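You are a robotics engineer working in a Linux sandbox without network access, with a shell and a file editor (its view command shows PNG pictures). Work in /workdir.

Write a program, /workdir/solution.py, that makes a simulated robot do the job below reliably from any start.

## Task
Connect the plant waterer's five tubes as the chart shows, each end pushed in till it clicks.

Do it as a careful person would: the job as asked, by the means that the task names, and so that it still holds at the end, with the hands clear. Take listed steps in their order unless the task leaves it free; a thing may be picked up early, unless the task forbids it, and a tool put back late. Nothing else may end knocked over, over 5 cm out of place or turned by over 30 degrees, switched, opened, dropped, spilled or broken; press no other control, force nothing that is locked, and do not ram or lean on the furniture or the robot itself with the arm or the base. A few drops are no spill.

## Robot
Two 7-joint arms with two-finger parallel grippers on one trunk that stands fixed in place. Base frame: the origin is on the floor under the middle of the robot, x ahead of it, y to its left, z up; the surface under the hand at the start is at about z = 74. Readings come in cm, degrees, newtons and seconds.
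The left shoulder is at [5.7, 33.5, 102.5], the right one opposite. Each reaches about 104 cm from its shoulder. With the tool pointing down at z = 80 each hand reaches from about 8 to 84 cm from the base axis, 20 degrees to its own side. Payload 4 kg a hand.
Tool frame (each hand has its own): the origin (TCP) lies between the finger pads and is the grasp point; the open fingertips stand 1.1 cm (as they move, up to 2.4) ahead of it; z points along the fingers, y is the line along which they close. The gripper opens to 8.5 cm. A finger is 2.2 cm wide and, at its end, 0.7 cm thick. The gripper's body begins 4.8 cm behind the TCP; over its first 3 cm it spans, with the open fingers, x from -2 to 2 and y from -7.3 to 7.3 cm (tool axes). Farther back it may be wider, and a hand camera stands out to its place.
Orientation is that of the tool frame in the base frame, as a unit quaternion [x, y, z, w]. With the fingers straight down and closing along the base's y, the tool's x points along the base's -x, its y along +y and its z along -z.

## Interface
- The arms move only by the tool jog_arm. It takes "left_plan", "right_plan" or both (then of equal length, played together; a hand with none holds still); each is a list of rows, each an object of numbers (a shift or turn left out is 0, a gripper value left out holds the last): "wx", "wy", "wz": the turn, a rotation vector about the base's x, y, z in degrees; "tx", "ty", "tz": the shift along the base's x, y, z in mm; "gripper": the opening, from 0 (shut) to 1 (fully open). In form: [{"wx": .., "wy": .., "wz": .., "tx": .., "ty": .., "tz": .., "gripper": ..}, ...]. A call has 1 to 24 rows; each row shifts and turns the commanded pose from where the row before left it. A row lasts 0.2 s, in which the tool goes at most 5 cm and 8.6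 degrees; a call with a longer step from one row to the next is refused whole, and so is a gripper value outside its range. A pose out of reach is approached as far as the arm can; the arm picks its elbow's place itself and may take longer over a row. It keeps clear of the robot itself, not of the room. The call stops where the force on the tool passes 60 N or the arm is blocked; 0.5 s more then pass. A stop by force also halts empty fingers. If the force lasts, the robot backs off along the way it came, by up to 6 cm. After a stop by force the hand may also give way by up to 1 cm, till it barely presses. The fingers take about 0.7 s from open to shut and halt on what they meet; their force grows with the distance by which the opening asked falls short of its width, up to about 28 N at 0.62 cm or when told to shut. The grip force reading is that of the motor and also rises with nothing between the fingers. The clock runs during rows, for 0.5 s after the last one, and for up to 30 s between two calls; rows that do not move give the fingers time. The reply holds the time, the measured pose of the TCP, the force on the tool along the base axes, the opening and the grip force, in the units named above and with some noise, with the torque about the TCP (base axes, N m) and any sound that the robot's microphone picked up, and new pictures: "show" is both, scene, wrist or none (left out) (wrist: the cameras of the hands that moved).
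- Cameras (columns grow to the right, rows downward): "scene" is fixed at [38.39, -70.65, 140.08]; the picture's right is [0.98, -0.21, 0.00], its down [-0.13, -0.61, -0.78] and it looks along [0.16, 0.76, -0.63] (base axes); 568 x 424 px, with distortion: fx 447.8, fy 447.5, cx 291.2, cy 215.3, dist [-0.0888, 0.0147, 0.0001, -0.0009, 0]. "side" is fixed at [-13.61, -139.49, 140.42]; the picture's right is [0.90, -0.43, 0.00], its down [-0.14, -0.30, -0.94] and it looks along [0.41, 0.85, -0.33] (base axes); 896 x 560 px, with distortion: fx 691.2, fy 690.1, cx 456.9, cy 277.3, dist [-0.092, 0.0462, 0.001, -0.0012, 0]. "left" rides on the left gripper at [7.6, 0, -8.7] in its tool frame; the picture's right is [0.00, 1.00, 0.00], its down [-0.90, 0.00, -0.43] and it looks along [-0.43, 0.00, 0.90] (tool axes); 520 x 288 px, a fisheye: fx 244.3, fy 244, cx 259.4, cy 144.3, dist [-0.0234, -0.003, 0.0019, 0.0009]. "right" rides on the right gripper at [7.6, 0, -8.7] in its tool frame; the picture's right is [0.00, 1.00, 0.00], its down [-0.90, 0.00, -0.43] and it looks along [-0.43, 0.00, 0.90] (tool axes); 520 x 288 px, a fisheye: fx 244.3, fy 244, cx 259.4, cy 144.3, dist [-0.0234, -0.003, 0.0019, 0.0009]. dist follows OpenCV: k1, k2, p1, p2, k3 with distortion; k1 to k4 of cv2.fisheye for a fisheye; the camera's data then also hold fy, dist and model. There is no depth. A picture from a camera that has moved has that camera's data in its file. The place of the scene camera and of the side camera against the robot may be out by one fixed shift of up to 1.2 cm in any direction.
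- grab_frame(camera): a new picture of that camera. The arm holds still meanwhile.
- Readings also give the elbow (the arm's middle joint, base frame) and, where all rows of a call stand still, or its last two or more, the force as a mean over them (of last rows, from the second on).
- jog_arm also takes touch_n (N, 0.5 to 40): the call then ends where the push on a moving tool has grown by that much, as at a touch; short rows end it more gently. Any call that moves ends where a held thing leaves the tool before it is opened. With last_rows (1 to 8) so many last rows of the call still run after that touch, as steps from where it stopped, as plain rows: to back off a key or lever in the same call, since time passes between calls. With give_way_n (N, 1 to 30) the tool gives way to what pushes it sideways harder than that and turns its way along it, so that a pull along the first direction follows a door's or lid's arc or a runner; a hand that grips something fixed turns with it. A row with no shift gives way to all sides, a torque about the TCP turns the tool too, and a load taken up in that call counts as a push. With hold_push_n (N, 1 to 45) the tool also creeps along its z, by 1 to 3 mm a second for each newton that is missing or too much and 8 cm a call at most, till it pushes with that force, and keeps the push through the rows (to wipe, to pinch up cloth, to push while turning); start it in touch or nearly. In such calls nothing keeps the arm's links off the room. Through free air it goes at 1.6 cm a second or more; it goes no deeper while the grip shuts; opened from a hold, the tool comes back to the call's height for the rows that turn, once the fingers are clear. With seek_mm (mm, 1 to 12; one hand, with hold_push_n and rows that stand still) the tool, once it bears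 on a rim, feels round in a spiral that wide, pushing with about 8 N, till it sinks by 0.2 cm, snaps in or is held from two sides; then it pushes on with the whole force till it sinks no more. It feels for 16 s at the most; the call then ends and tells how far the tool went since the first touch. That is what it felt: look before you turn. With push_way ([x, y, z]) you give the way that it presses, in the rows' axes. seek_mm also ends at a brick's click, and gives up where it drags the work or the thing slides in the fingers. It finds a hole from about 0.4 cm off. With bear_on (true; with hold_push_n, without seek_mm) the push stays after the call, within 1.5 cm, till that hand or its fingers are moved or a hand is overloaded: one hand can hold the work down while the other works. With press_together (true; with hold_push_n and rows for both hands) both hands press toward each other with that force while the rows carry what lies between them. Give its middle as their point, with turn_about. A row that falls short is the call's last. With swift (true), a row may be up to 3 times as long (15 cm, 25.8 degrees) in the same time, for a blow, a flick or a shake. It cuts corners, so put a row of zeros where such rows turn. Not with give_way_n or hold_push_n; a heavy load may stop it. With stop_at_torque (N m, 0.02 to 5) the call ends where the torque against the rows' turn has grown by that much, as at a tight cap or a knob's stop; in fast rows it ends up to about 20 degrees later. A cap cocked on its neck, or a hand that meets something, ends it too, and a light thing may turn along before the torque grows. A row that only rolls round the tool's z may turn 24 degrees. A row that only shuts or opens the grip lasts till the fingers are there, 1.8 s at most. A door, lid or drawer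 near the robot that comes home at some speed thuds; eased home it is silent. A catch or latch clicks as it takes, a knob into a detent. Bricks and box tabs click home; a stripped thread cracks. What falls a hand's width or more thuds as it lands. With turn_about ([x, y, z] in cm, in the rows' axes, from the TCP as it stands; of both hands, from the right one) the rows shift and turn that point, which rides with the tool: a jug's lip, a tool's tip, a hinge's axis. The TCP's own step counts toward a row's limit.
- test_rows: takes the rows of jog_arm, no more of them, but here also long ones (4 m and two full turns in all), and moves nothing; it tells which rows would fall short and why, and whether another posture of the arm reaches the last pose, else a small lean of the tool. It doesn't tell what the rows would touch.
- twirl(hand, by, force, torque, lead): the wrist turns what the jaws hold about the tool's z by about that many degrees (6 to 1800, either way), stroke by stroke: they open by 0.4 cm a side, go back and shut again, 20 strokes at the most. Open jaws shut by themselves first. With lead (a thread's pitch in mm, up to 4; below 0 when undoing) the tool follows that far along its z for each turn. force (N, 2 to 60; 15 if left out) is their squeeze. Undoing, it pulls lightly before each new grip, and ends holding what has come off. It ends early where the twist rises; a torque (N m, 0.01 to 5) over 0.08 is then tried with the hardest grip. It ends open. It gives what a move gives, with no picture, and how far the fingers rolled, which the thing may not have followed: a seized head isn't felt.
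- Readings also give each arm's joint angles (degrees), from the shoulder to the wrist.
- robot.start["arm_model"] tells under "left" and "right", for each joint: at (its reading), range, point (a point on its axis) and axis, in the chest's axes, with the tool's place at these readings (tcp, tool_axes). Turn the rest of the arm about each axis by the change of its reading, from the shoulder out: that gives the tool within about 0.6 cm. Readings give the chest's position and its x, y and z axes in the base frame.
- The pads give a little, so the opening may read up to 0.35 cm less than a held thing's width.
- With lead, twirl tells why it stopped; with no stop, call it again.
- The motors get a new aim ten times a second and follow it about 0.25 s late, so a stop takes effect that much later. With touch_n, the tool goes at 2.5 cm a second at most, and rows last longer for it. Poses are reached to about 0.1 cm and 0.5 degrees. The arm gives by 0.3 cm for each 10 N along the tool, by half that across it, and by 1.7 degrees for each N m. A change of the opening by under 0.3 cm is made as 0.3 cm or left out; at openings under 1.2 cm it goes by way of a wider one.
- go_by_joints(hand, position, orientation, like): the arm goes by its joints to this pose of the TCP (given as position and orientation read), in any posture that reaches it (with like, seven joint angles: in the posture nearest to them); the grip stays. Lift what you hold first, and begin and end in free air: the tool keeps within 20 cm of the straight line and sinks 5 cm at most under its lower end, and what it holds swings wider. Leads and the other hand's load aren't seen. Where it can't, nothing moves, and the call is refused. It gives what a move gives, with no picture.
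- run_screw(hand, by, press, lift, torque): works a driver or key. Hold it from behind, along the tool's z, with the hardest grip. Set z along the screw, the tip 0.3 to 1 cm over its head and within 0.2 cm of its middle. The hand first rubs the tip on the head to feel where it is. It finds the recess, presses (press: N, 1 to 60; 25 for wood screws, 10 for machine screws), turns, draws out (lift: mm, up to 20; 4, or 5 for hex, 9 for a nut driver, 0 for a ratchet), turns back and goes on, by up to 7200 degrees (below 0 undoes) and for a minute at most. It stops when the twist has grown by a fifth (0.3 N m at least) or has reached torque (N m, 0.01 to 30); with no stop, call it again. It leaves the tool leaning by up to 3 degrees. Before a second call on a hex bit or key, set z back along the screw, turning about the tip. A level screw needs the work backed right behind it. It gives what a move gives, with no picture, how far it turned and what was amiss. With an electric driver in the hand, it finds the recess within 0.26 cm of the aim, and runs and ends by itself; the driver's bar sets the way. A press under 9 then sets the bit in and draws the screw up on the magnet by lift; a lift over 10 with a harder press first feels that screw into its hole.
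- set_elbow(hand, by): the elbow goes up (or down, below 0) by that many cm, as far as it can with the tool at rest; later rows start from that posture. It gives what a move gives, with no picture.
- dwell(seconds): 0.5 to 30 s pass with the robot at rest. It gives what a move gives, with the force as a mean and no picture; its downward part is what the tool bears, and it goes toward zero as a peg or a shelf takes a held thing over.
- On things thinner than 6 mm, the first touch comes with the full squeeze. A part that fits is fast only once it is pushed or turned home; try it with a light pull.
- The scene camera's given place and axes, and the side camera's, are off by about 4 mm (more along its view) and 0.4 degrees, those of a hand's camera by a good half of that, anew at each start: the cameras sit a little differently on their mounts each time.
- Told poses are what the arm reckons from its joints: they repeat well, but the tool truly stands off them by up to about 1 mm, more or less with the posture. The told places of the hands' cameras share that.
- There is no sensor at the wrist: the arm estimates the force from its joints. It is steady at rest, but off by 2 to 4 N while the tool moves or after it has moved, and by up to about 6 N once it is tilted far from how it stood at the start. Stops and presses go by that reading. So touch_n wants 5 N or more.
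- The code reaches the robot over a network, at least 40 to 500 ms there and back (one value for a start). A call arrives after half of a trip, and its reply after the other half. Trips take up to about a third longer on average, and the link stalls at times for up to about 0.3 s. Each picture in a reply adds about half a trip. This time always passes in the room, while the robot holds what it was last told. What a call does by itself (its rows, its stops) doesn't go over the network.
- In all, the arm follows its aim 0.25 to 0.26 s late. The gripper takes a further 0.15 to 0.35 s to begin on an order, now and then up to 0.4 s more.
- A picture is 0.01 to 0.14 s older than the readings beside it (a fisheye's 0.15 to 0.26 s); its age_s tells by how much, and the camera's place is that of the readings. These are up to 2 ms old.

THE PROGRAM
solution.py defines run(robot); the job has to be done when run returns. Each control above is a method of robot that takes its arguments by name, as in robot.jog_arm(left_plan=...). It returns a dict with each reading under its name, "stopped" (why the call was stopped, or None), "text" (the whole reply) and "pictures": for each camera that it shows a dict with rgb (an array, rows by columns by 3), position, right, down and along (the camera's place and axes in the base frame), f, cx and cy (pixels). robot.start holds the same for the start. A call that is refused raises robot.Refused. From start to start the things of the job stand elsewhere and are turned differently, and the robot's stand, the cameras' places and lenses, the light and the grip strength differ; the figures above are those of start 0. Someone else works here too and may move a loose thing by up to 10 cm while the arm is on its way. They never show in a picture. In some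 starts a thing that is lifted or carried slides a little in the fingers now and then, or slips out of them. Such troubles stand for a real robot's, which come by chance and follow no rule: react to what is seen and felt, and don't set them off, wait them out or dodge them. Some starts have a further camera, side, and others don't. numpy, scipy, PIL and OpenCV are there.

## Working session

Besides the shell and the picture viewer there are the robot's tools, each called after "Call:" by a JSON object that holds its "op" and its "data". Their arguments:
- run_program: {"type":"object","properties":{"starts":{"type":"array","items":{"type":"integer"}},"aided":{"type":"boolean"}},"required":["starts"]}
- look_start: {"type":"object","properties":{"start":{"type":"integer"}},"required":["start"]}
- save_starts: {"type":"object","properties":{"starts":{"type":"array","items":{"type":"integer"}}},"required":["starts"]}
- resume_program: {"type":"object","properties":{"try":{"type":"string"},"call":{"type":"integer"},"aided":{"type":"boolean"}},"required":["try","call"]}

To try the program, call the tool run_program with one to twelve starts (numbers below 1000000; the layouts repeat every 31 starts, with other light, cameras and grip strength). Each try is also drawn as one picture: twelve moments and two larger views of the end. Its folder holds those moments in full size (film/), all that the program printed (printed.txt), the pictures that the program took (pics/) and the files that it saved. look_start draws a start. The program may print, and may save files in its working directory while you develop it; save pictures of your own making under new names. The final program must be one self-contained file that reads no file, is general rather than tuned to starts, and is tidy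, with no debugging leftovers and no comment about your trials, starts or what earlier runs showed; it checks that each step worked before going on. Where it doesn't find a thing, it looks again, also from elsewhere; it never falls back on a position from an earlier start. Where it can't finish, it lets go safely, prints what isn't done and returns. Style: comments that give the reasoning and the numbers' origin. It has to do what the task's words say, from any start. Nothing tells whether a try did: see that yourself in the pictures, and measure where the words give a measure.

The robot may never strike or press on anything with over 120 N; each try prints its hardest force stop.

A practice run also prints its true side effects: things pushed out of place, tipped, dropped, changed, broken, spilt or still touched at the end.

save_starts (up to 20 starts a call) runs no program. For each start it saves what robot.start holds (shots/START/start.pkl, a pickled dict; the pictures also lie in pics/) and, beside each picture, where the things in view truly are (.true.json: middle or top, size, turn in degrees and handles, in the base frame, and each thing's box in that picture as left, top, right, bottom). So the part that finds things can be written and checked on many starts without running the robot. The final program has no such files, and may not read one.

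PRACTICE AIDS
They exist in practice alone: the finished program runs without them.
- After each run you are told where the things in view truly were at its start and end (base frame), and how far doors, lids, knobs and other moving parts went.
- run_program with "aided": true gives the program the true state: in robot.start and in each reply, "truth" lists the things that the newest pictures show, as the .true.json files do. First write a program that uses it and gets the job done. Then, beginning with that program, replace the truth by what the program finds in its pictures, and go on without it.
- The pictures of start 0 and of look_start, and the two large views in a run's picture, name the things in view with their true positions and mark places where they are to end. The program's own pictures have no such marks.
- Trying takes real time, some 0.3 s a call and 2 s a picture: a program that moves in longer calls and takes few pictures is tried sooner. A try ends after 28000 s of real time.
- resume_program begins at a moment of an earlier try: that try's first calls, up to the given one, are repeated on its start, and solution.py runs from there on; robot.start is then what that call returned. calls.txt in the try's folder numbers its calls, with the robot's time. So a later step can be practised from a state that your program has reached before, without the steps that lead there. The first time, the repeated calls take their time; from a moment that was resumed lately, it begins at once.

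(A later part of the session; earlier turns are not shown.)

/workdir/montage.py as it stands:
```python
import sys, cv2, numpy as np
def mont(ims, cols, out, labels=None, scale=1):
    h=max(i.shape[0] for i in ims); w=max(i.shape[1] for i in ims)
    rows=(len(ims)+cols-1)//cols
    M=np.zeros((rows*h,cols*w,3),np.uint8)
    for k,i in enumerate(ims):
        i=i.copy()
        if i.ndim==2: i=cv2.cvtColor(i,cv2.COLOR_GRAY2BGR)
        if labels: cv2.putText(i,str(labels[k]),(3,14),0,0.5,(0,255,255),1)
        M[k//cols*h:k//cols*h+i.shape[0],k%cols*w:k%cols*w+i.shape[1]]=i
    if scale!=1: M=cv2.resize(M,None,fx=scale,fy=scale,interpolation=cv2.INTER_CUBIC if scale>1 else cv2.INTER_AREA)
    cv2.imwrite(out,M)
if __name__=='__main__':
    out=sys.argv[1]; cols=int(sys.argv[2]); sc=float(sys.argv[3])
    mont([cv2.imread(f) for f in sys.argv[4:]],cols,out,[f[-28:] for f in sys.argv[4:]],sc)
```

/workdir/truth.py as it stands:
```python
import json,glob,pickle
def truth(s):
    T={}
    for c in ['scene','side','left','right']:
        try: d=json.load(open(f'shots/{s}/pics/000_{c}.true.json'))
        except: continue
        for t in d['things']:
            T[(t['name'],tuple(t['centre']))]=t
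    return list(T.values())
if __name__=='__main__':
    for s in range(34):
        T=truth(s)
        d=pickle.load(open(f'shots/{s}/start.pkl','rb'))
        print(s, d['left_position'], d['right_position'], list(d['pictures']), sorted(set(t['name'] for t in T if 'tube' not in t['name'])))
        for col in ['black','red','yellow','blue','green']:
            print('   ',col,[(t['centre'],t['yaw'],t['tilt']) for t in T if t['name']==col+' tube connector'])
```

View /workdir/runs/003_start4/pics/000_scene.png

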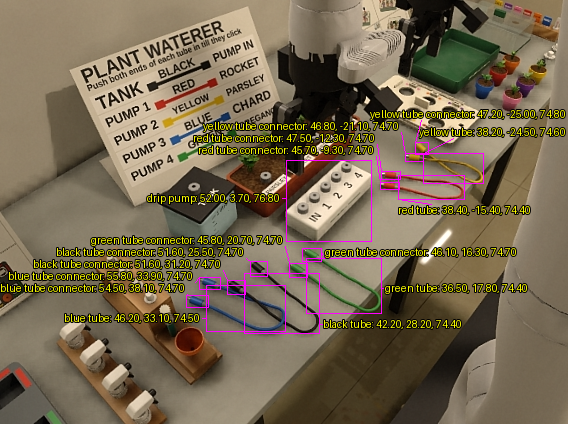

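```bash
cd /workdir; python3 -c "
from truth import *
for s in range(31):
    for t in truth(s):
        if 'tube' not in t['name'] or 'dip' in t['name']: print(s,t)
" | cut -c1-260 | head -40; python3 montage.py tmp/a.png 1 2.5 shots/4/pics/000_{left,right}.png
```

```text
0 {'name': 'dip tube', 'centre': [55.2, 40.5, 79.9], 'size': [2.0, 2.0, 9.8], 'yaw': 90.0, 'tilt': 0, 'foot_top_z': [75.0, 84.8], 'box': [496, 123, 522, 143]}
1 {'name': 'dip tube', 'centre': [53.8, 50.5, 79.9], 'size': [2.0, 2.0, 9.8], 'yaw': 90.0, 'tilt': 0, 'foot_top_z': [75.0, 84.8], 'box': [459, 154, 484, 179]}
2 {'name': 'sealed water tank', 'centre': [58.9, 18.7, 79.6], 'size': [11.4, 10.4, 11.2], 'yaw': -103.0, 'tilt': 0, 'foot_top_z': [74.0, 85.2], 'box': [417, 105, 487, 182]}
3 {'name': 'herb trough', 'centre': [64.0, -8.9, 79.6], 'size': [34.4, 11.2, 11.3], 'yaw': -91.0, 'tilt': 0, 'foot_top_z': [74.0, 85.3], 'box': [231, 146, 441, 247]}
4 {'name': 'drip pump', 'centre': [52.0, 3.7, 76.8], 'size': [20.0, 8.0, 5.6], 'yaw': -86.0, 'tilt': 0, 'foot_top_z': [74.0, 79.6], 'box': [280, 94, 397, 154]}
5 {'name': 'sealed water tank', 'centre': [57.7, 24.4, 79.6], 'size': [11.4, 10.4, 11.2], 'yaw': -90.0, 'tilt': 0, 'foot_top_z': [74.0, 85.2], 'box': [395, 125, 463, 191]}
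6 {'name': 'herb trough', 'centre': [59.1, -9.9, 79.6], 'size': [34.4, 11.2, 11.3], 'yaw': -92.0, 'tilt': 0, 'foot_top_z': [74.0, 85.3], 'box': [236, 116, 440, 216]}
7 {'name': 'dip tube', 'centre': [50.2, 50.5, 79.9], 'size': [2.0, 2.0, 9.8], 'yaw': 90.0, 'tilt': 0, 'foot_top_z': [75.0, 84.8], 'box': [470, 147, 496, 170]}
8 {'name': 'sealed water tank', 'centre': [57.6, 13.7, 79.6], 'size': [11.4, 10.4, 11.2], 'yaw': -88.0, 'tilt': 0, 'foot_top_z': [74.0, 85.2], 'box': [386, 138, 453, 203]}
9 {'name': 'dip tube', 'centre': [55.2, 45.5, 79.9], 'size': [2.0, 2.0, 9.8], 'yaw': 90.0, 'tilt': 0, 'foot_top_z': [75.0, 84.8], 'box': [479, 140, 507, 164]}
10 {'name': 'dip tube', 'centre': [48.8, 35.5, 79.9], 'size': [2.0, 2.0, 9.8], 'yaw': 90.0, 'tilt': 0, 'foot_top_z': [75.0, 84.8], 'box': [498, 106, 526, 125]}
11 {'name': 'dip tube', 'centre': [56.0, 40.5, 79.9], 'size': [2.0, 2.0, 9.8], 'yaw': 90.0, 'tilt': 0, 'foot_top_z': [75.0, 84.8], 'box': [467, 142, 492, 164]}
12 {'name': 'sealed water tank', 'centre': [63.6, 25.9, 79.6], 'size': [11.4, 10.4, 11.2], 'yaw': -101.0, 'tilt': 0, 'foot_top_z': [74.0, 85.2], 'box': [383, 146, 454, 218]}
13 {'name': 'herb trough', 'centre': [48.6, -2.7, 79.6], 'size': [34.4, 11.2, 11.3], 'yaw': -89.0, 'tilt': 0, 'foot_top_z': [74.0, 85.3], 'box': [154, 78, 408, 180]}
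14 {'name': 'drip pump', 'centre': [50.1, -6.8, 76.8], 'size': [20.0, 8.0, 5.6], 'yaw': -100.0, 'tilt': 0, 'foot_top_z': [74.0, 79.6], 'box': [250, 91, 374, 160]}
15 {'name': 'mini funnel', 'centre': [46.2, 40.5, 78.0], 'size': [4.4, 4.2, 6.4], 'yaw': 90.0, 'tilt': 0, 'foot_top_z': [74.8, 81.2], 'box': [479, 105, 497, 126]}
16 {'name': 'sealed water tank', 'centre': [54.7, 21.8, 79.6], 'size': [11.4, 10.4, 11.2], 'yaw': -103.0, 'tilt': 0, 'foot_top_z': [74.0, 85.2], 'box': [438, 86, 511, 172]}
17 {'name': 'dip tube', 'centre': [48.8, 45.5, 79.9], 'size': [2.0, 2.0, 9.8], 'yaw': 90.0, 'tilt': 0, 'foot_top_z': [75.0, 84.8], 'box': [501, 92, 527, 110]}
18 {'name': 'dip tube', 'centre': [55.2, 45.5, 79.9], 'size': [2.0, 2.0, 9.8], 'yaw': 90.0, 'tilt': 0, 'foot_top_z': [75.0, 84.8], 'box': [466, 135, 492, 156]}
19 {'name': 'dip tube', 'centre': [45.2, 45.5, 79.9], 'size': [2.0, 2.0, 9.8], 'yaw': 90.0, 'tilt': 0, 'foot_top_z': [75.0, 84.8], 'box': [471, 95, 499, 113]}
20 {'name': 'dip tube', 'centre': [50.2, 40.5, 79.9], 'size': [2.0, 2.0, 9.8], 'yaw': 90.0, 'tilt': 0, 'foot_top_z': [75.0, 84.8], 'box': [477, 123, 504, 143]}
21 {'name': 'sealed water tank', 'centre': [55.0, 11.6, 79.6], 'size': [11.4, 10.4, 11.2], 'yaw': -100.0, 'tilt': 0, 'foot_top_z': [74.0, 85.2], 'box': [471, 81, 529, 154]}
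22 {'name': 'dip tube', 'centre': [48.8, 40.5, 79.9], 'size': [2.0, 2.0, 9.8], 'yaw': 90.0, 'tilt': 0, 'foot_top_z': [75.0, 84.8], 'box': [469, 113, 498, 133]}
23 {'name': 'dip tube', 'centre': [55.2, 45.5, 79.9], 'size': [2.0, 2.0, 9.8], 'yaw': 90.0, 'tilt': 0, 'foot_top_z': [75.0, 84.8], 'box': [470, 134, 494, 154]}
24 {'name': 'dip tube', 'centre': [50.2, 50.5, 79.9], 'size': [2.0, 2.0, 9.8], 'yaw': 90.0, 'tilt': 0, 'foot_top_z': [75.0, 84.8], 'box': [471, 153, 500, 181]}
25 {'name': 'dip tube', 'centre': [50.2, 45.5, 79.9], 'size': [2.0, 2.0, 9.8], 'yaw': 90.0, 'tilt': 0, 'foot_top_z': [75.0, 84.8], 'box': [465, 154, 495, 184]}
26 {'name': 'drip pump', 'centre': [50.8, -1.9, 76.8], 'size': [20.0, 8.0, 5.6], 'yaw': -88.0, 'tilt': 0, 'foot_top_z': [74.0, 79.6], 'box': [307, 59, 439, 127]}
27 {'name': 'dip tube', 'centre': [50.2, 45.5, 79.9], 'size': [2.0, 2.0, 9.8], 'yaw': 90.0, 'tilt': 0, 'foot_top_z': [75.0, 84.8], 'box': [504, 99, 528, 117]}
28 {'name': 'sealed water tank', 'centre': [63.3, 18.5, 79.6], 'size': [11.4, 10.4, 11.2], 'yaw': -95.0, 'tilt': 0, 'foot_top_z': [74.0, 85.2], 'box': [420, 140, 497, 218]}
29 {'name': 'herb trough', 'centre': [64.3, -7.5, 79.6], 'size': [34.4, 11.2, 11.3], 'yaw': -89.0, 'tilt': 0, 'foot_top_z': [74.0, 85.3], 'box': [169, 132, 405, 230]}
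30 {'name': 'drip pump', 'centre': [50.3, -12.2, 76.8], 'size': [20.0, 8.0, 5.6], 'yaw': -96.0, 'tilt': 0, 'foot_top_z': [74.0, 79.6], 'box': [296, 79, 417, 143]}
```

View /workdir/tmp/a.png

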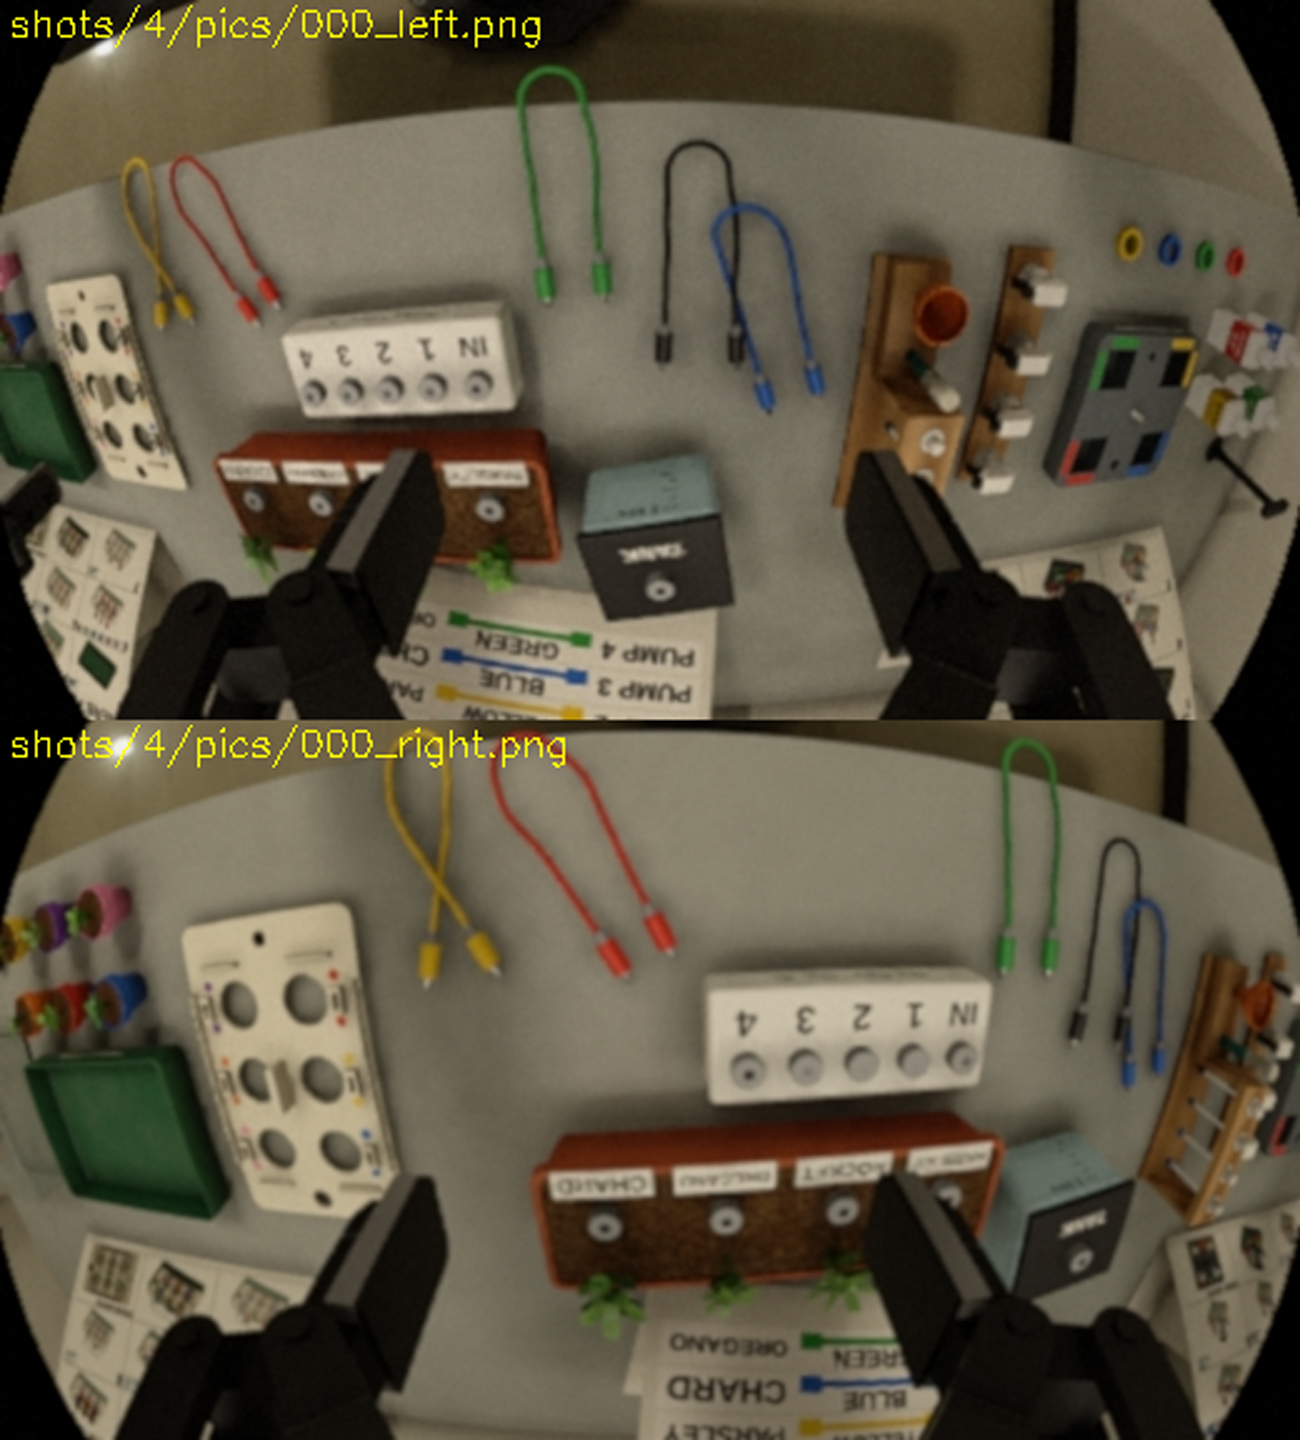

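```bash
cd /workdir; cat > lib.py <<'E'
import numpy as np, cv2, pickle
from scipy.spatial.transform import Rotation as Rot
A=np.array
DOWN=np.diag([-1.,1.,-1.])
def unit(v):
    v=np.asarray(v,float); return v/np.linalg.norm(v,axis=-1,keepdims=True)
def rot(axis,deg): return Rot.from_rotvec(unit(axis)*np.radians(deg)).as_matrix()
X,Y,Z=np.eye(3)
def project(pic,P):
    P=np.asarray(P,float); d=P-pic['position']
    x,y,z=d@pic['right'],d@pic['down'],d@pic['along']
    k=pic['dist']
    if pic['model']=='fisheye':
        r=np.hypot(x,y)+1e-12; t=np.arctan2(r,z); t2=t*t
        s=t*(1+t2*(k[0]+t2*(k[1]+t2*(k[2]+t2*k[3]))))/r
        u,v=x*s,y*s
    else:
        x=x/z;y=y/z;r2=x*x+y*y;g=1+r2*(k[0]+r2*(k[1]+r2*k[4]))
        u=x*g+2*k[2]*x*y+k[3]*(r2+2*x*x); v=y*g+k[2]*(r2+2*y*y)+2*k[3]*x*y
    return np.stack([pic['f']*u+pic['cx'],pic['fy']*v+pic['cy']],-1)
def ray(pic,uv):
    uv=np.asarray(uv,float); u=(uv[...,0]-pic['cx'])/pic['f']; v=(uv[...,1]-pic['cy'])/pic['fy']; k=pic['dist']
    if pic['model']=='fisheye':
        td=np.hypot(u,v)+1e-12; t=td.copy()
        for _ in range(8):
            t2=t*t; t=td/(1+t2*(k[0]+t2*(k[1]+t2*(k[2]+t2*k[3]))))
        x,y,z=u/td*np.sin(t),v/td*np.sin(t),np.cos(t)
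    else:
        x,y=u,v
        for _ in range(10):
            r2=x*x+y*y;g=1+r2*(k[0]+r2*(k[1]+r2*k[4]))
            x,y=(u-2*k[2]*x*y-k[3]*(r2+2*x*x))/g,(v-k[2]*(r2+2*y*y)-2*k[3]*x*y)/g
        z=np.ones_like(x)
    return unit(x[...,None]*pic['right']+y[...,None]*pic['down']+z[...,None]*pic['along'])
def on_plane(pic,uv,z):
    r=ray(pic,uv); return pic['position']+r*((z-pic['position'][2])/r[...,2])[...,None]
class Bot:
    def __init__(s,robot):
        s.r=robot; s.last=robot.start; s.log=[]
    def pose(s,h):
        return A(s.last[h+'_position']),Rot.from_quat(s.last[h+'_orientation']).as_matrix()
    def take(s,r,tag=''):
        s.last={**s.last,**r}; s.log.append((tag,r))
        if r.get('stopped'): print('STOPPED',r['stopped'])
        return r
    def say(s,h,tag=''):
        r=s.last; print(tag,r['time_s'],h,r[h+'_position'],'F',r[h+'_contact_force'],'T',r[h+'_ft_torque'],'w',r[h+'_width'],r[h+'_finger_force'],'q',r[h+'_joint angles'])
    def rows(s,h,p,R,step=4.0,turn=8,n=None):
        p0,R0=s.pose(h); d=np.zeros(3) if p is None else A(p)-p0
        w=np.zeros(3) if R is None else Rot.from_matrix(R@R0.T).as_rotvec(degrees=True)
        if n is None: n=max(1,int(np.ceil(max(np.linalg.norm(d)/step,np.linalg.norm(w)/turn))))
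        return [dict(zip(('tx','ty','tz','wx','wy','wz'),map(float,np.r_[d*10/n,w/n]))) for _ in range(n)]
    def move(s,h,p=None,R=None,g=None,step=4.0,turn=8,**kw):
        rows=s.rows(h,p,R,step,turn)
        if g is not None: rows[0]['gripper']=g/8.5
        while rows:
            r=s.take(s.r.jog_arm(**{h+'_plan':rows[:24]},**kw)); rows=rows[24:]
            if r['stopped']: break
        return r
    def grip(s,h,g): return s.take(s.r.jog_arm(**{h+'_plan':[{'gripper':g/8.5}]}))
    def look(s,c,tag=''):
        r=s.take(s.r.grab_frame(camera=c),tag); return r['pictures'][c]
    def save(s): pickle.dump(s.log,open('log.pkl','wb'))
E
cat > mk.sh <<'E'
#!/bin/bash
cat lib.py "$@" > solution.py
E
chmod +x mk.sh
cat > e1.py <<'E'
def run(robot):
    b=Bot(robot); h='right'
    print([m for m in dir(robot) if not m.startswith('_')])
    print([(t['name'],t['centre']) for t in robot.start['truth']])
    b.move('left',[40,35,105],DOWN)
    # pump close
    Rv=rot(Y,25)@DOWN
    b.move(h,[40,-5,100],Rv); r=b.take(robot.grab_frame(camera=h)); print(r['text']); print(r.keys())
    print([(t['name'],t['centre']) for t in r['truth']])
    b.move(h,[48,-5,86],DOWN); r=b.take(robot.grab_frame(camera=h))
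    print([(t['name'],t['centre']) for t in r['truth']])
    b.move(h,[48,-5,92],DOWN)
    b.move(h,[59,-8,91],DOWN); r=b.take(robot.grab_frame(camera=h))
    print([(t['name'],t['centre']) for t in r['truth']])
    R=rot(Z,7)@DOWN
    b.move(h,[47.8,-20.7,91],R,g=3.2)
    b.move(h,[47.8,-20.7,81],R); b.look(h)
    b.move(h,[47.8,-20.7,76.7],R,step=1.5); b.say(h,'down');b.look(h)
    r=b.grip(h,0); b.say(h,'shut'); print(r['text']); b.look(h)
    b.move(h,[47.8,-20.7,86],R,step=2); b.say(h,'up');b.look(h); b.look('scene'); b.look('side')
    b.move(h,[44,-22,96],R,step=2); b.say(h,'up'); b.look('scene'); b.look('side')
    b.move(h,[40,-22,112],R,step=2); b.say(h,'up'); b.look('scene'); b.look('side');b.take(robot.dwell(seconds=2)); b.look('side');b.look(h)
    b.save()
E
./mk.sh e1.py
```

```text
(no output)
```

Call:
{"op": "run_program", "data": {"starts": [2], "aided": true}}

```text
start 2: the program ran to its end; ended at 26 s after 28 calls; force stops 0; side effects: wt red tube a is still touched; picture: runs/004_start2/film.png
truly, at the start (base frame, cm): blue tube middle [38.9, 27.1, 74.4]; blue tube connector middle [48.5, 28.1, 74.7], turned -98.0 degrees; blue tube connector middle [48.0, 23.7, 74.7], turned -97.0 degrees; black tube middle [36.5, 17.7, 74.4]; black tube connector middle [45.9, 20.2, 74.7], turned -89.0 degrees; black tube connector middle [46.0, 15.7, 74.7], turned -89.0 degrees; green tube middle [35.5, 8.1, 74.4]; green tube connector middle [44.7, 11.3, 74.7], turned -84.0 degrees; green tube connector middle [45.1, 6.9, 74.7], turned -84.0 degrees; red tube middle [38.7, -24.2, 74.4]; red tube connector middle [47.8, -20.7, 74.7], turned -83.0 degrees; red tube connector middle [48.3, -25.1, 74.7], turned -83.0 degrees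; yellow tube middle [27.8, -37.8, 74.3]; yellow tube connector middle [36.3, -33.2, 74.7], turned -75.0 degrees; yellow tube connector middle [37.4, -37.4, 74.7], turned -75.0 degrees; sealed water tank middle [58.9, 18.7, 79.6], turned -103.0 degrees
truly, at the end (base frame, cm): blue tube middle [38.9, 27.1, 74.4]; blue tube connector middle [48.5, 28.1, 74.7], turned -98.0 degrees; blue tube connector middle [48.0, 23.7, 74.7], turned -97.0 degrees; black tube middle [36.5, 17.7, 74.4]; black tube connector middle [45.9, 20.2, 74.7], turned -89.0 degrees; black tube connector middle [46.0, 15.7, 74.7], turned -89.0 degrees; green tube middle [35.5, 8.1, 74.4]; green tube connector middle [44.7, 11.3, 74.7], turned -84.0 degrees; green tube connector middle [45.1, 6.9, 74.7], turned -84.0 degrees; red tube middle [30.0, -23.4, 101.1]; red tube connector middle [40.0, -21.9, 109.9], turned -83.0 degrees; red tube connector middle [32.2, -27.2, 87.3], turned 176.0 degrees; yellow tube middle [27.8, -37.8, 74.3]; yellow tube connector middle [36.3, -33.2, 74.7], turned -75.0 degrees; yellow tube connector middle [37.4, -37.4, 74.7], turned -75.0 degrees; dip tube middle [50.2, 35.5, 79.9], turned 90.0 degrees
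, 74.4]), ('red tube connector', [47.8, -20.7, 74.7]), ('red tube connector', [48.3, -25.1, 74.7]), ('yellow tube', [27.8, -37.8, 74.3]), ('yellow tube connector', [36.3, -33.2, 74.7]), ('yellow tube connector', [37.4, -37.4, 74.7]), ('drip pump', [44.2, -6.8, 76.8])]
[('blue tube', [38.9, 27.1, 74.4]), ('blue tube connector', [48.5, 28.1, 74.7]), ('blue tube connector', [48.0, 23.7, 74.7]), ('black tube', [36.5, 17.7, 74.4]), ('black tube connector', [45.9, 20.2, 74.7]), ('black tube connector', [46.0, 15.7, 74.7]), ('green tube', [35.5, 8.1, 74.4]), ('green tube connector', [44.7, 11.3, 74.7]), ('green tube connector', [45.1, 6.9, 74.7]), ('red tube', [38.7, -24.2, 74.4]), ('red tube connector', [47.8, -20.7, 74.7]), ('red tube connector', [48.3, -25.1, 74.7]), ('yellow tube', [27.8, -37.8, 74.3]), ('yellow tube connector', [36.3, -33.2, 74.7]), ('yellow tube connector', [37.4, -37.4, 74.7]), ('herb trough', [60.9, -11.9, 79.6])]
down 13.2 right [47.81, -20.77, 76.72] F [-1.6, -0.7, -0.4] T [0.02, -0.21, 0.12] w 3.25 0.0 q [-9.5, 48.1, -39.6, 107.5, 45.9, 41.4, 130.2]
shut 14.7 right [47.8, -20.79, 76.77] F [-1.4, -0.9, -0.3] T [0.04, -0.18, 0.13] w 1.39 31.4 q [-9.6, 48.0, -39.6, 107.6, 45.9, 41.4, 130.1]
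time_s: 14.7
left_position: [39.98, 34.99, 104.98]
left_orientation: [0.0, 1.0, 0.0, 0.0]
left_contact_force: [-0.6, -0.7, 0.1]
left_mean force: [-0.56, -0.66, -0.03]
left_ft_torque: [0.11, -0.07, 0.0]
left_width: 8.52
left_finger_force: 0.0
left_joint angles: [-47.0, 9.4, -50.2, 99.3, 7.4, 74.8, 175.2]
left_elbow: [9.79, 38.19, 144.11]
right_position: [47.8, -20.79, 76.77]
right_orientation: [-0.062, 0.998, 0.0, 0.002]
right_contact_force: [-1.4, -0.9, -0.3]
right_mean force: [-1.41, -0.88, -0.36]
right_ft_torque: [0.04, -0.18, 0.13]
right_width: 1.39
right_finger_force: 31.4
right_joint angles: [-9.6, 48.0, -39.6, 107.6, 45.9, 41.4, 130.1]
right_elbow: [36.51, -38.79, 130.91]
right joints allow a turn about the tool's z of: [360.0, -60.0]
chest position: [0.01, 0.0, 102.5]
chest axes: [[1.0, 0.0, 0.0], [0.0, 1.0, 0.0], [0.0, 0.0, 1.0]]
up 16.6 right [47.81, -20.66, 86.04] F [1.4, 0.4, -0.3] T [-0.1, 0.06, 0.06] w 1.39 31.7 q [-15.0, 39.8, -48.5, 103.0, 36.1, 54.1, 137.4]
up 19.2 right [44.0, -22.03, 96.01] F [-2.2, -0.4, -1.8] T [-0.01, -0.26, -0.05] w 1.39 32.3 q [-24.3, 27.9, -57.9, 101.5, 25.8, 65.2, 145.2]
up 22.1 right [40.06, -21.95, 111.96] F [-0.9, -0.4, -1.0] T [-0.01, -0.19, 0.14] w 1.39 31.9 q [-33.0, 14.6, -65.9, 85.1, 13.5, 89.1, 154.6]
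```

```bash
cd /workdir; ls runs/004_start2 runs/004_start2/pics; head -c 3000 runs/004_start2/printed.txt; cat runs/004_start2/calls.txt | cut -c1-150 | head -8; python3 montage.py tmp/a.png 2 1.7 $(ls runs/004_start2/pics/*right.png | sed -n '2,9p'); python3 montage.py tmp/b.png 2 1 $(ls runs/004_start2/pics/*side.png | sed -n '2,9p')
```

```text
runs/004_start2:
calls.txt
film
film.png
log.pkl
pics
printed.txt
solution.py

runs/004_start2/pics:
000_left.json
000_left.png
000_right.json
000_right.png
000_scene.json
000_scene.png
000_side.json
000_side.png
003_right.json
003_right.png
006_right.json
006_right.png
009_right.json
009_right.png
013_right.json
013_right.png
015_right.json
015_right.png
017_right.json
017_right.png
019_right.json
019_right.png
021_scene.json
021_scene.png
022_side.json
022_side.png
024_scene.json
024_scene.png
025_side.json
025_side.png
027_scene.json
027_scene.png
028_side.json
028_side.png
030_side.json
030_side.png
031_right.json
031_right.png
['Refused', 'start']
[('blue tube', [38.9, 27.1, 74.4]), ('blue tube connector', [48.5, 28.1, 74.7]), ('blue tube connector', [48.0, 23.7, 74.7]), ('black tube', [36.5, 17.7, 74.4]), ('black tube connector', [45.9, 20.2, 74.7]), ('black tube connector', [46.0, 15.7, 74.7]), ('green tube', [35.5, 8.1, 74.4]), ('green tube connector', [44.7, 11.3, 74.7]), ('green tube connector', [45.1, 6.9, 74.7]), ('red tube', [38.7, -24.2, 74.4]), ('red tube connector', [47.8, -20.7, 74.7]), ('red tube connector', [48.3, -25.1, 74.7]), ('yellow tube', [27.8, -37.8, 74.3]), ('yellow tube connector', [36.3, -33.2, 74.7]), ('yellow tube connector', [37.4, -37.4, 74.7]), ('sealed water tank', [58.9, 18.7, 79.6])]
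taken
dict_keys(['stopped', 'text', 'taken', 'truth', 'pictures'])
[('blue tube', [38.9, 27.1, 74.4]), ('blue tube connector', [48.5, 28.1, 74.7]), ('blue tube connector', [48.0, 23.7, 74.7]), ('black tube', [36.5, 17.7, 74.4]), ('black tube connector', [45.9, 20.2, 74.7]), ('black tube connector', [46.0, 15.7, 74.7]), ('green tube', [35.5, 8.1, 74.4]), ('green tube connector', [44.7, 11.3, 74.7]), ('green tube connector', [45.1, 6.9, 74.7]), ('red tube', [38.7, -24.2, 74.4]), ('red tube connector', [47.8, -20.7, 74.7]), ('red tube connector', [48.3, -25.1, 74.7]), ('yellow tube', [27.8, -37.8, 74.3]), ('yellow tube connector', [36.3, -33.2, 74.7]), ('yellow tube connector', [37.4, -37.4, 74.7]), ('drip pump', [44.2, -6.8, 76.8])]
[('blue tube', [38.9, 27.1, 74.4]), ('blue tube connector', [48.5, 28.1, 74.7]), ('blue tube connector', [48.0, 23.7, 74.7]), ('black tube', [36.5, 17.7, 74.4]), ('black tube connector', [45.9, 20.2, 74.7]), ('black tube connector', [46.0, 15.7, 74.7]), ('green tube', [35.5, 8.1, 74.4]), ('green tube connector', [44.7, 11.3, 74.7]), ('green tube connector', [45.1, 6.9, 74.7]), ('red tube', [38.7, -24.2, 74.4]), ('red tube connector', [47.8, -20.7, 74.7]), ('red tube connector', [48.3, -25.1, 74.7]), ('yellow tube', [27.8, -37.8, 74.3]), ('yellow tube connector', [36.3, -33.2, 74.7]), ('yellow tube connector', [37.4, -37.4, 74.7]), ('drip pump', [44.2, -6.8, 76.8])]
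[('blue tube', [38.9, 27.1, 74.4]), ('blue tube connector', [48.5, 28.1, 74.7]), ('blue tube connector', [48.0, 23.7, 74.7]), ('black tube', [36.5, 17.7, 74.4]), ('black tube connector', [45.9, 20.2, 74.7]), ('black tube connector', [46.0, 15.7, 74.7]), ('green tube', [35.5, 8.1, 74.4]), ('green tube connector', [44.7, 11.3, 74.7]), ('green tube connector', [45.1, 6.9, 74.7]), ('red tube', [38.7, -24.2, 74.4]), ('red tube connector', [47.8, -20.7, 74.7]), ('red tube connector', [48.3, -25.1, 74.7]), ('yellow tube', [27.8, -37.8, 74.3]), ('yellow tube connector', [36.3, -33.2, 74.7]), ('yellow tube connector', [37.4, -37.4, 74.7]), ('herb trough', [60.9, -11.9, 79.6])]
down 13.2 right [47.81, -20.77, 76.72] F [-1.6, -0.7, -0.4] T [0.02, -0.21, 0.12] w 3.25 0.0 q [-9.5, 48.1, -39.6, 107.5, 45.9, 41.4, 130.2]
shut 14.7 right [47.8, -20.79, 76.77] F [-1.4, -0.9, -0.3] T [0.1 2.2 s jog_arm
2 4.0 s jog_arm
3 4.2 s grab_frame
4 5.9 s jog_arm
5 6.1 s grab_frame
6 7.2 s jog_arm
7 8.5 s jog_arm
8 8.7 s grab_frame
```

View /workdir/tmp/a.png

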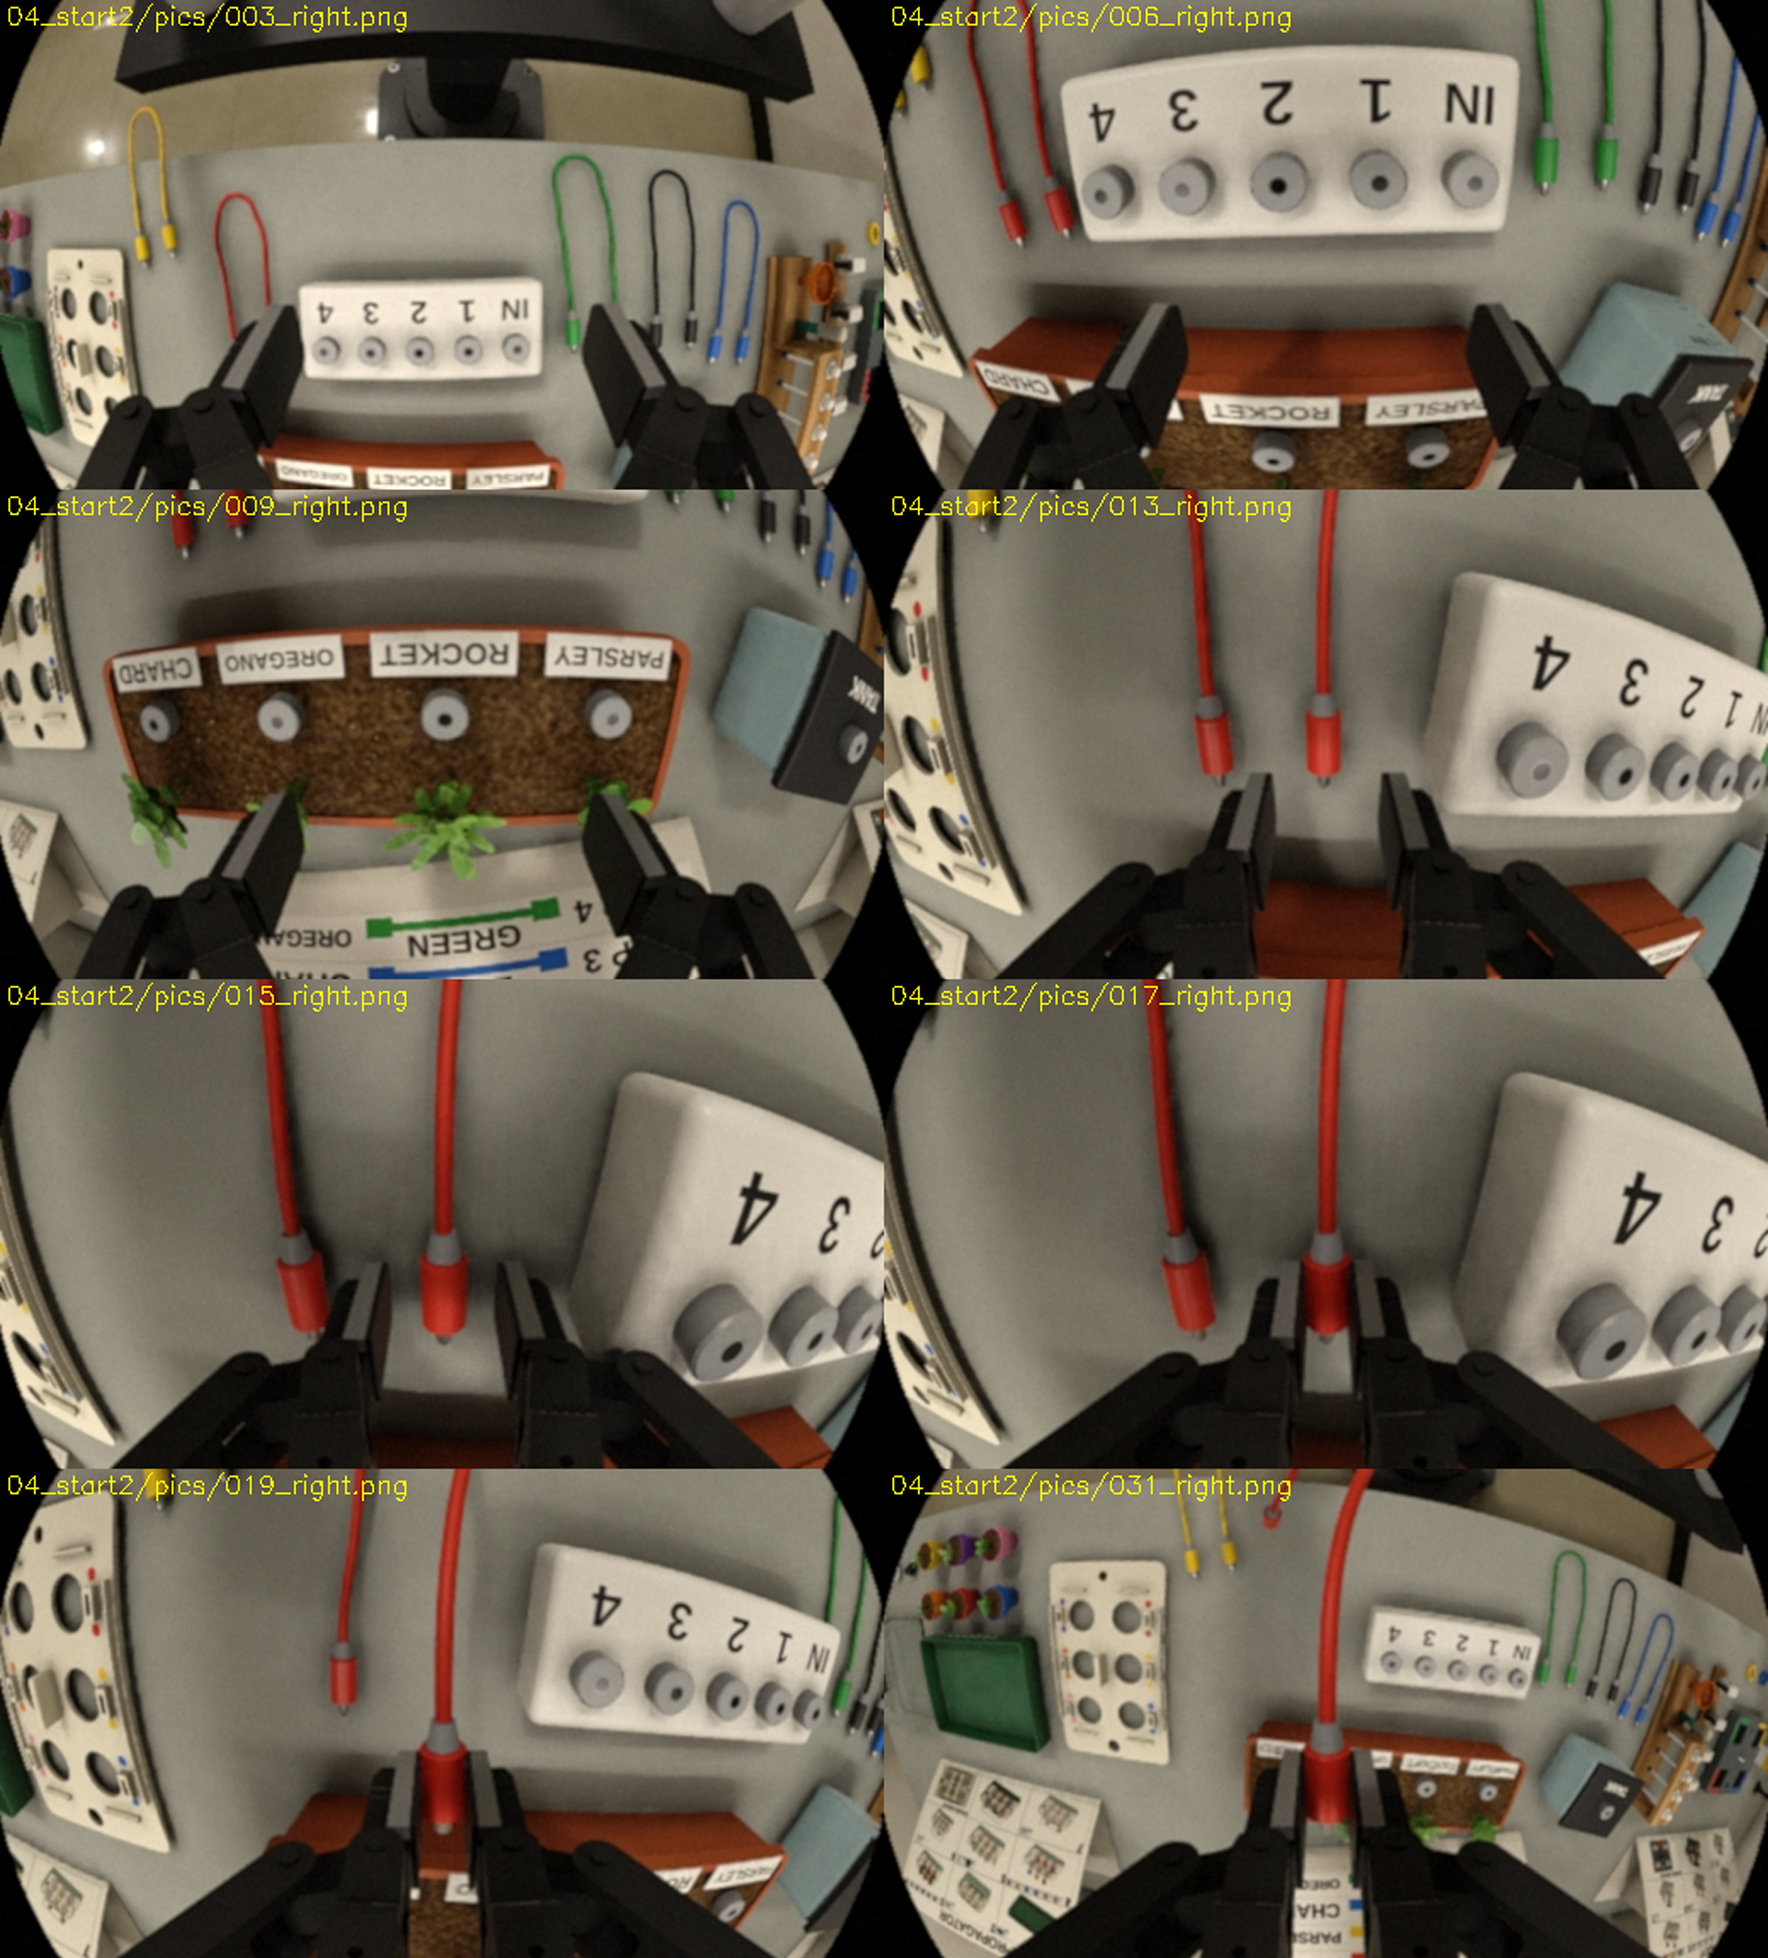

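View /workdir/tmp/b.png

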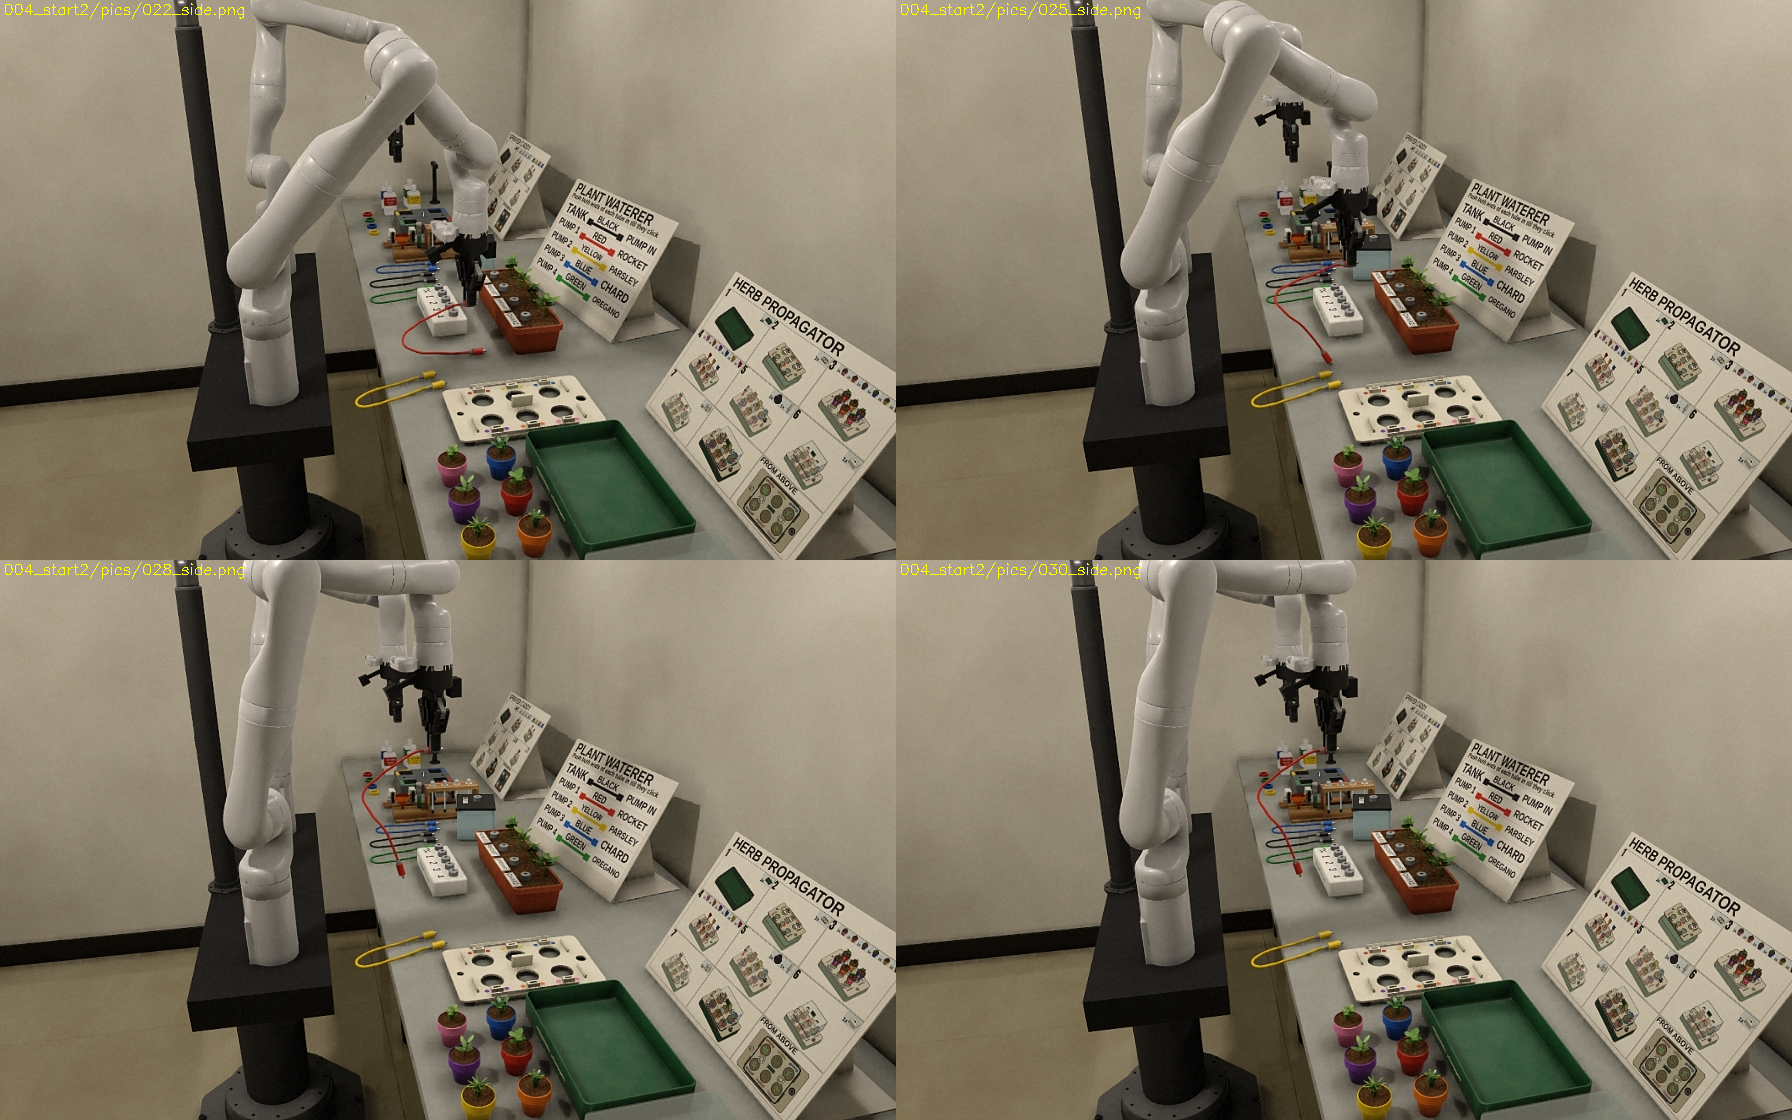

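```bash
cd /workdir; cat > ortho.py <<'E'
from lib import *
def ortho(pic,c,z,half,res):
    xs=c[0]+half[0]-np.arange(int(2*half[0]/res)+1)*res; ys=c[1]+half[1]-np.arange(int(2*half[1]/res)+1)*res
    P=np.stack(np.broadcast_arrays(xs[:,None],ys[None,:],z),-1)
    uv=project(pic,P).astype(np.float32)
    return cv2.remap(pic['rgb'],uv[...,0],uv[...,1],cv2.INTER_CUBIC)
def pics(run,cam=None):
    L=pickle.load(open(run+'/log.pkl','rb'))
    return [p for t,r in L for c,p in (r.get('pictures') or {}).items() if cam in (None,c)]
E
cat > tmp/m.py <<'E'
import sys; sys.path.insert(0,'.')
from ortho import *
from montage import mont
P=pics('runs/004_start2','right')
ims=[]
for k,c,z in [(3,[47.8,-20.7],74.7),(4,[47.8,-20.7],74.7),(1,[45.1,6.9],74.7),(1,[45.6,-6.8],79.6),(0,[45.6,-6.8],79.6),(3,[45.0,-14],79.6),(2,[60,-8],82),(1,[60,-8],82)]:
    im=ortho(P[k],c,z,[3,3],0.015)[...,::-1].copy()
    for i in range(7):
        q=int(i/0.015); cv2.line(im,(0,q),(20,q),(255,255,0),1); cv2.line(im,(q,0),(q,20),(255,255,0),1)
    cv2.circle(im,(200,200),2,(255,255,0),-1)
    ims.append(im)
mont(ims,4,'tmp/a.png')
im=cv2.imread('runs/004_start2/pics/025_side.png')[100:300,380:520]
im2=cv2.imread('runs/004_start2/pics/024_scene.png')[60:300,240:420]
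mont([cv2.resize(im,None,fx=4,fy=4,interpolation=cv2.INTER_CUBIC),cv2.resize(im2,None,fx=3.33,fy=3.33,interpolation=cv2.INTER_CUBIC)],2,'tmp/b.png')
E
python3 tmp/m.py
```

```text
(no output)
```

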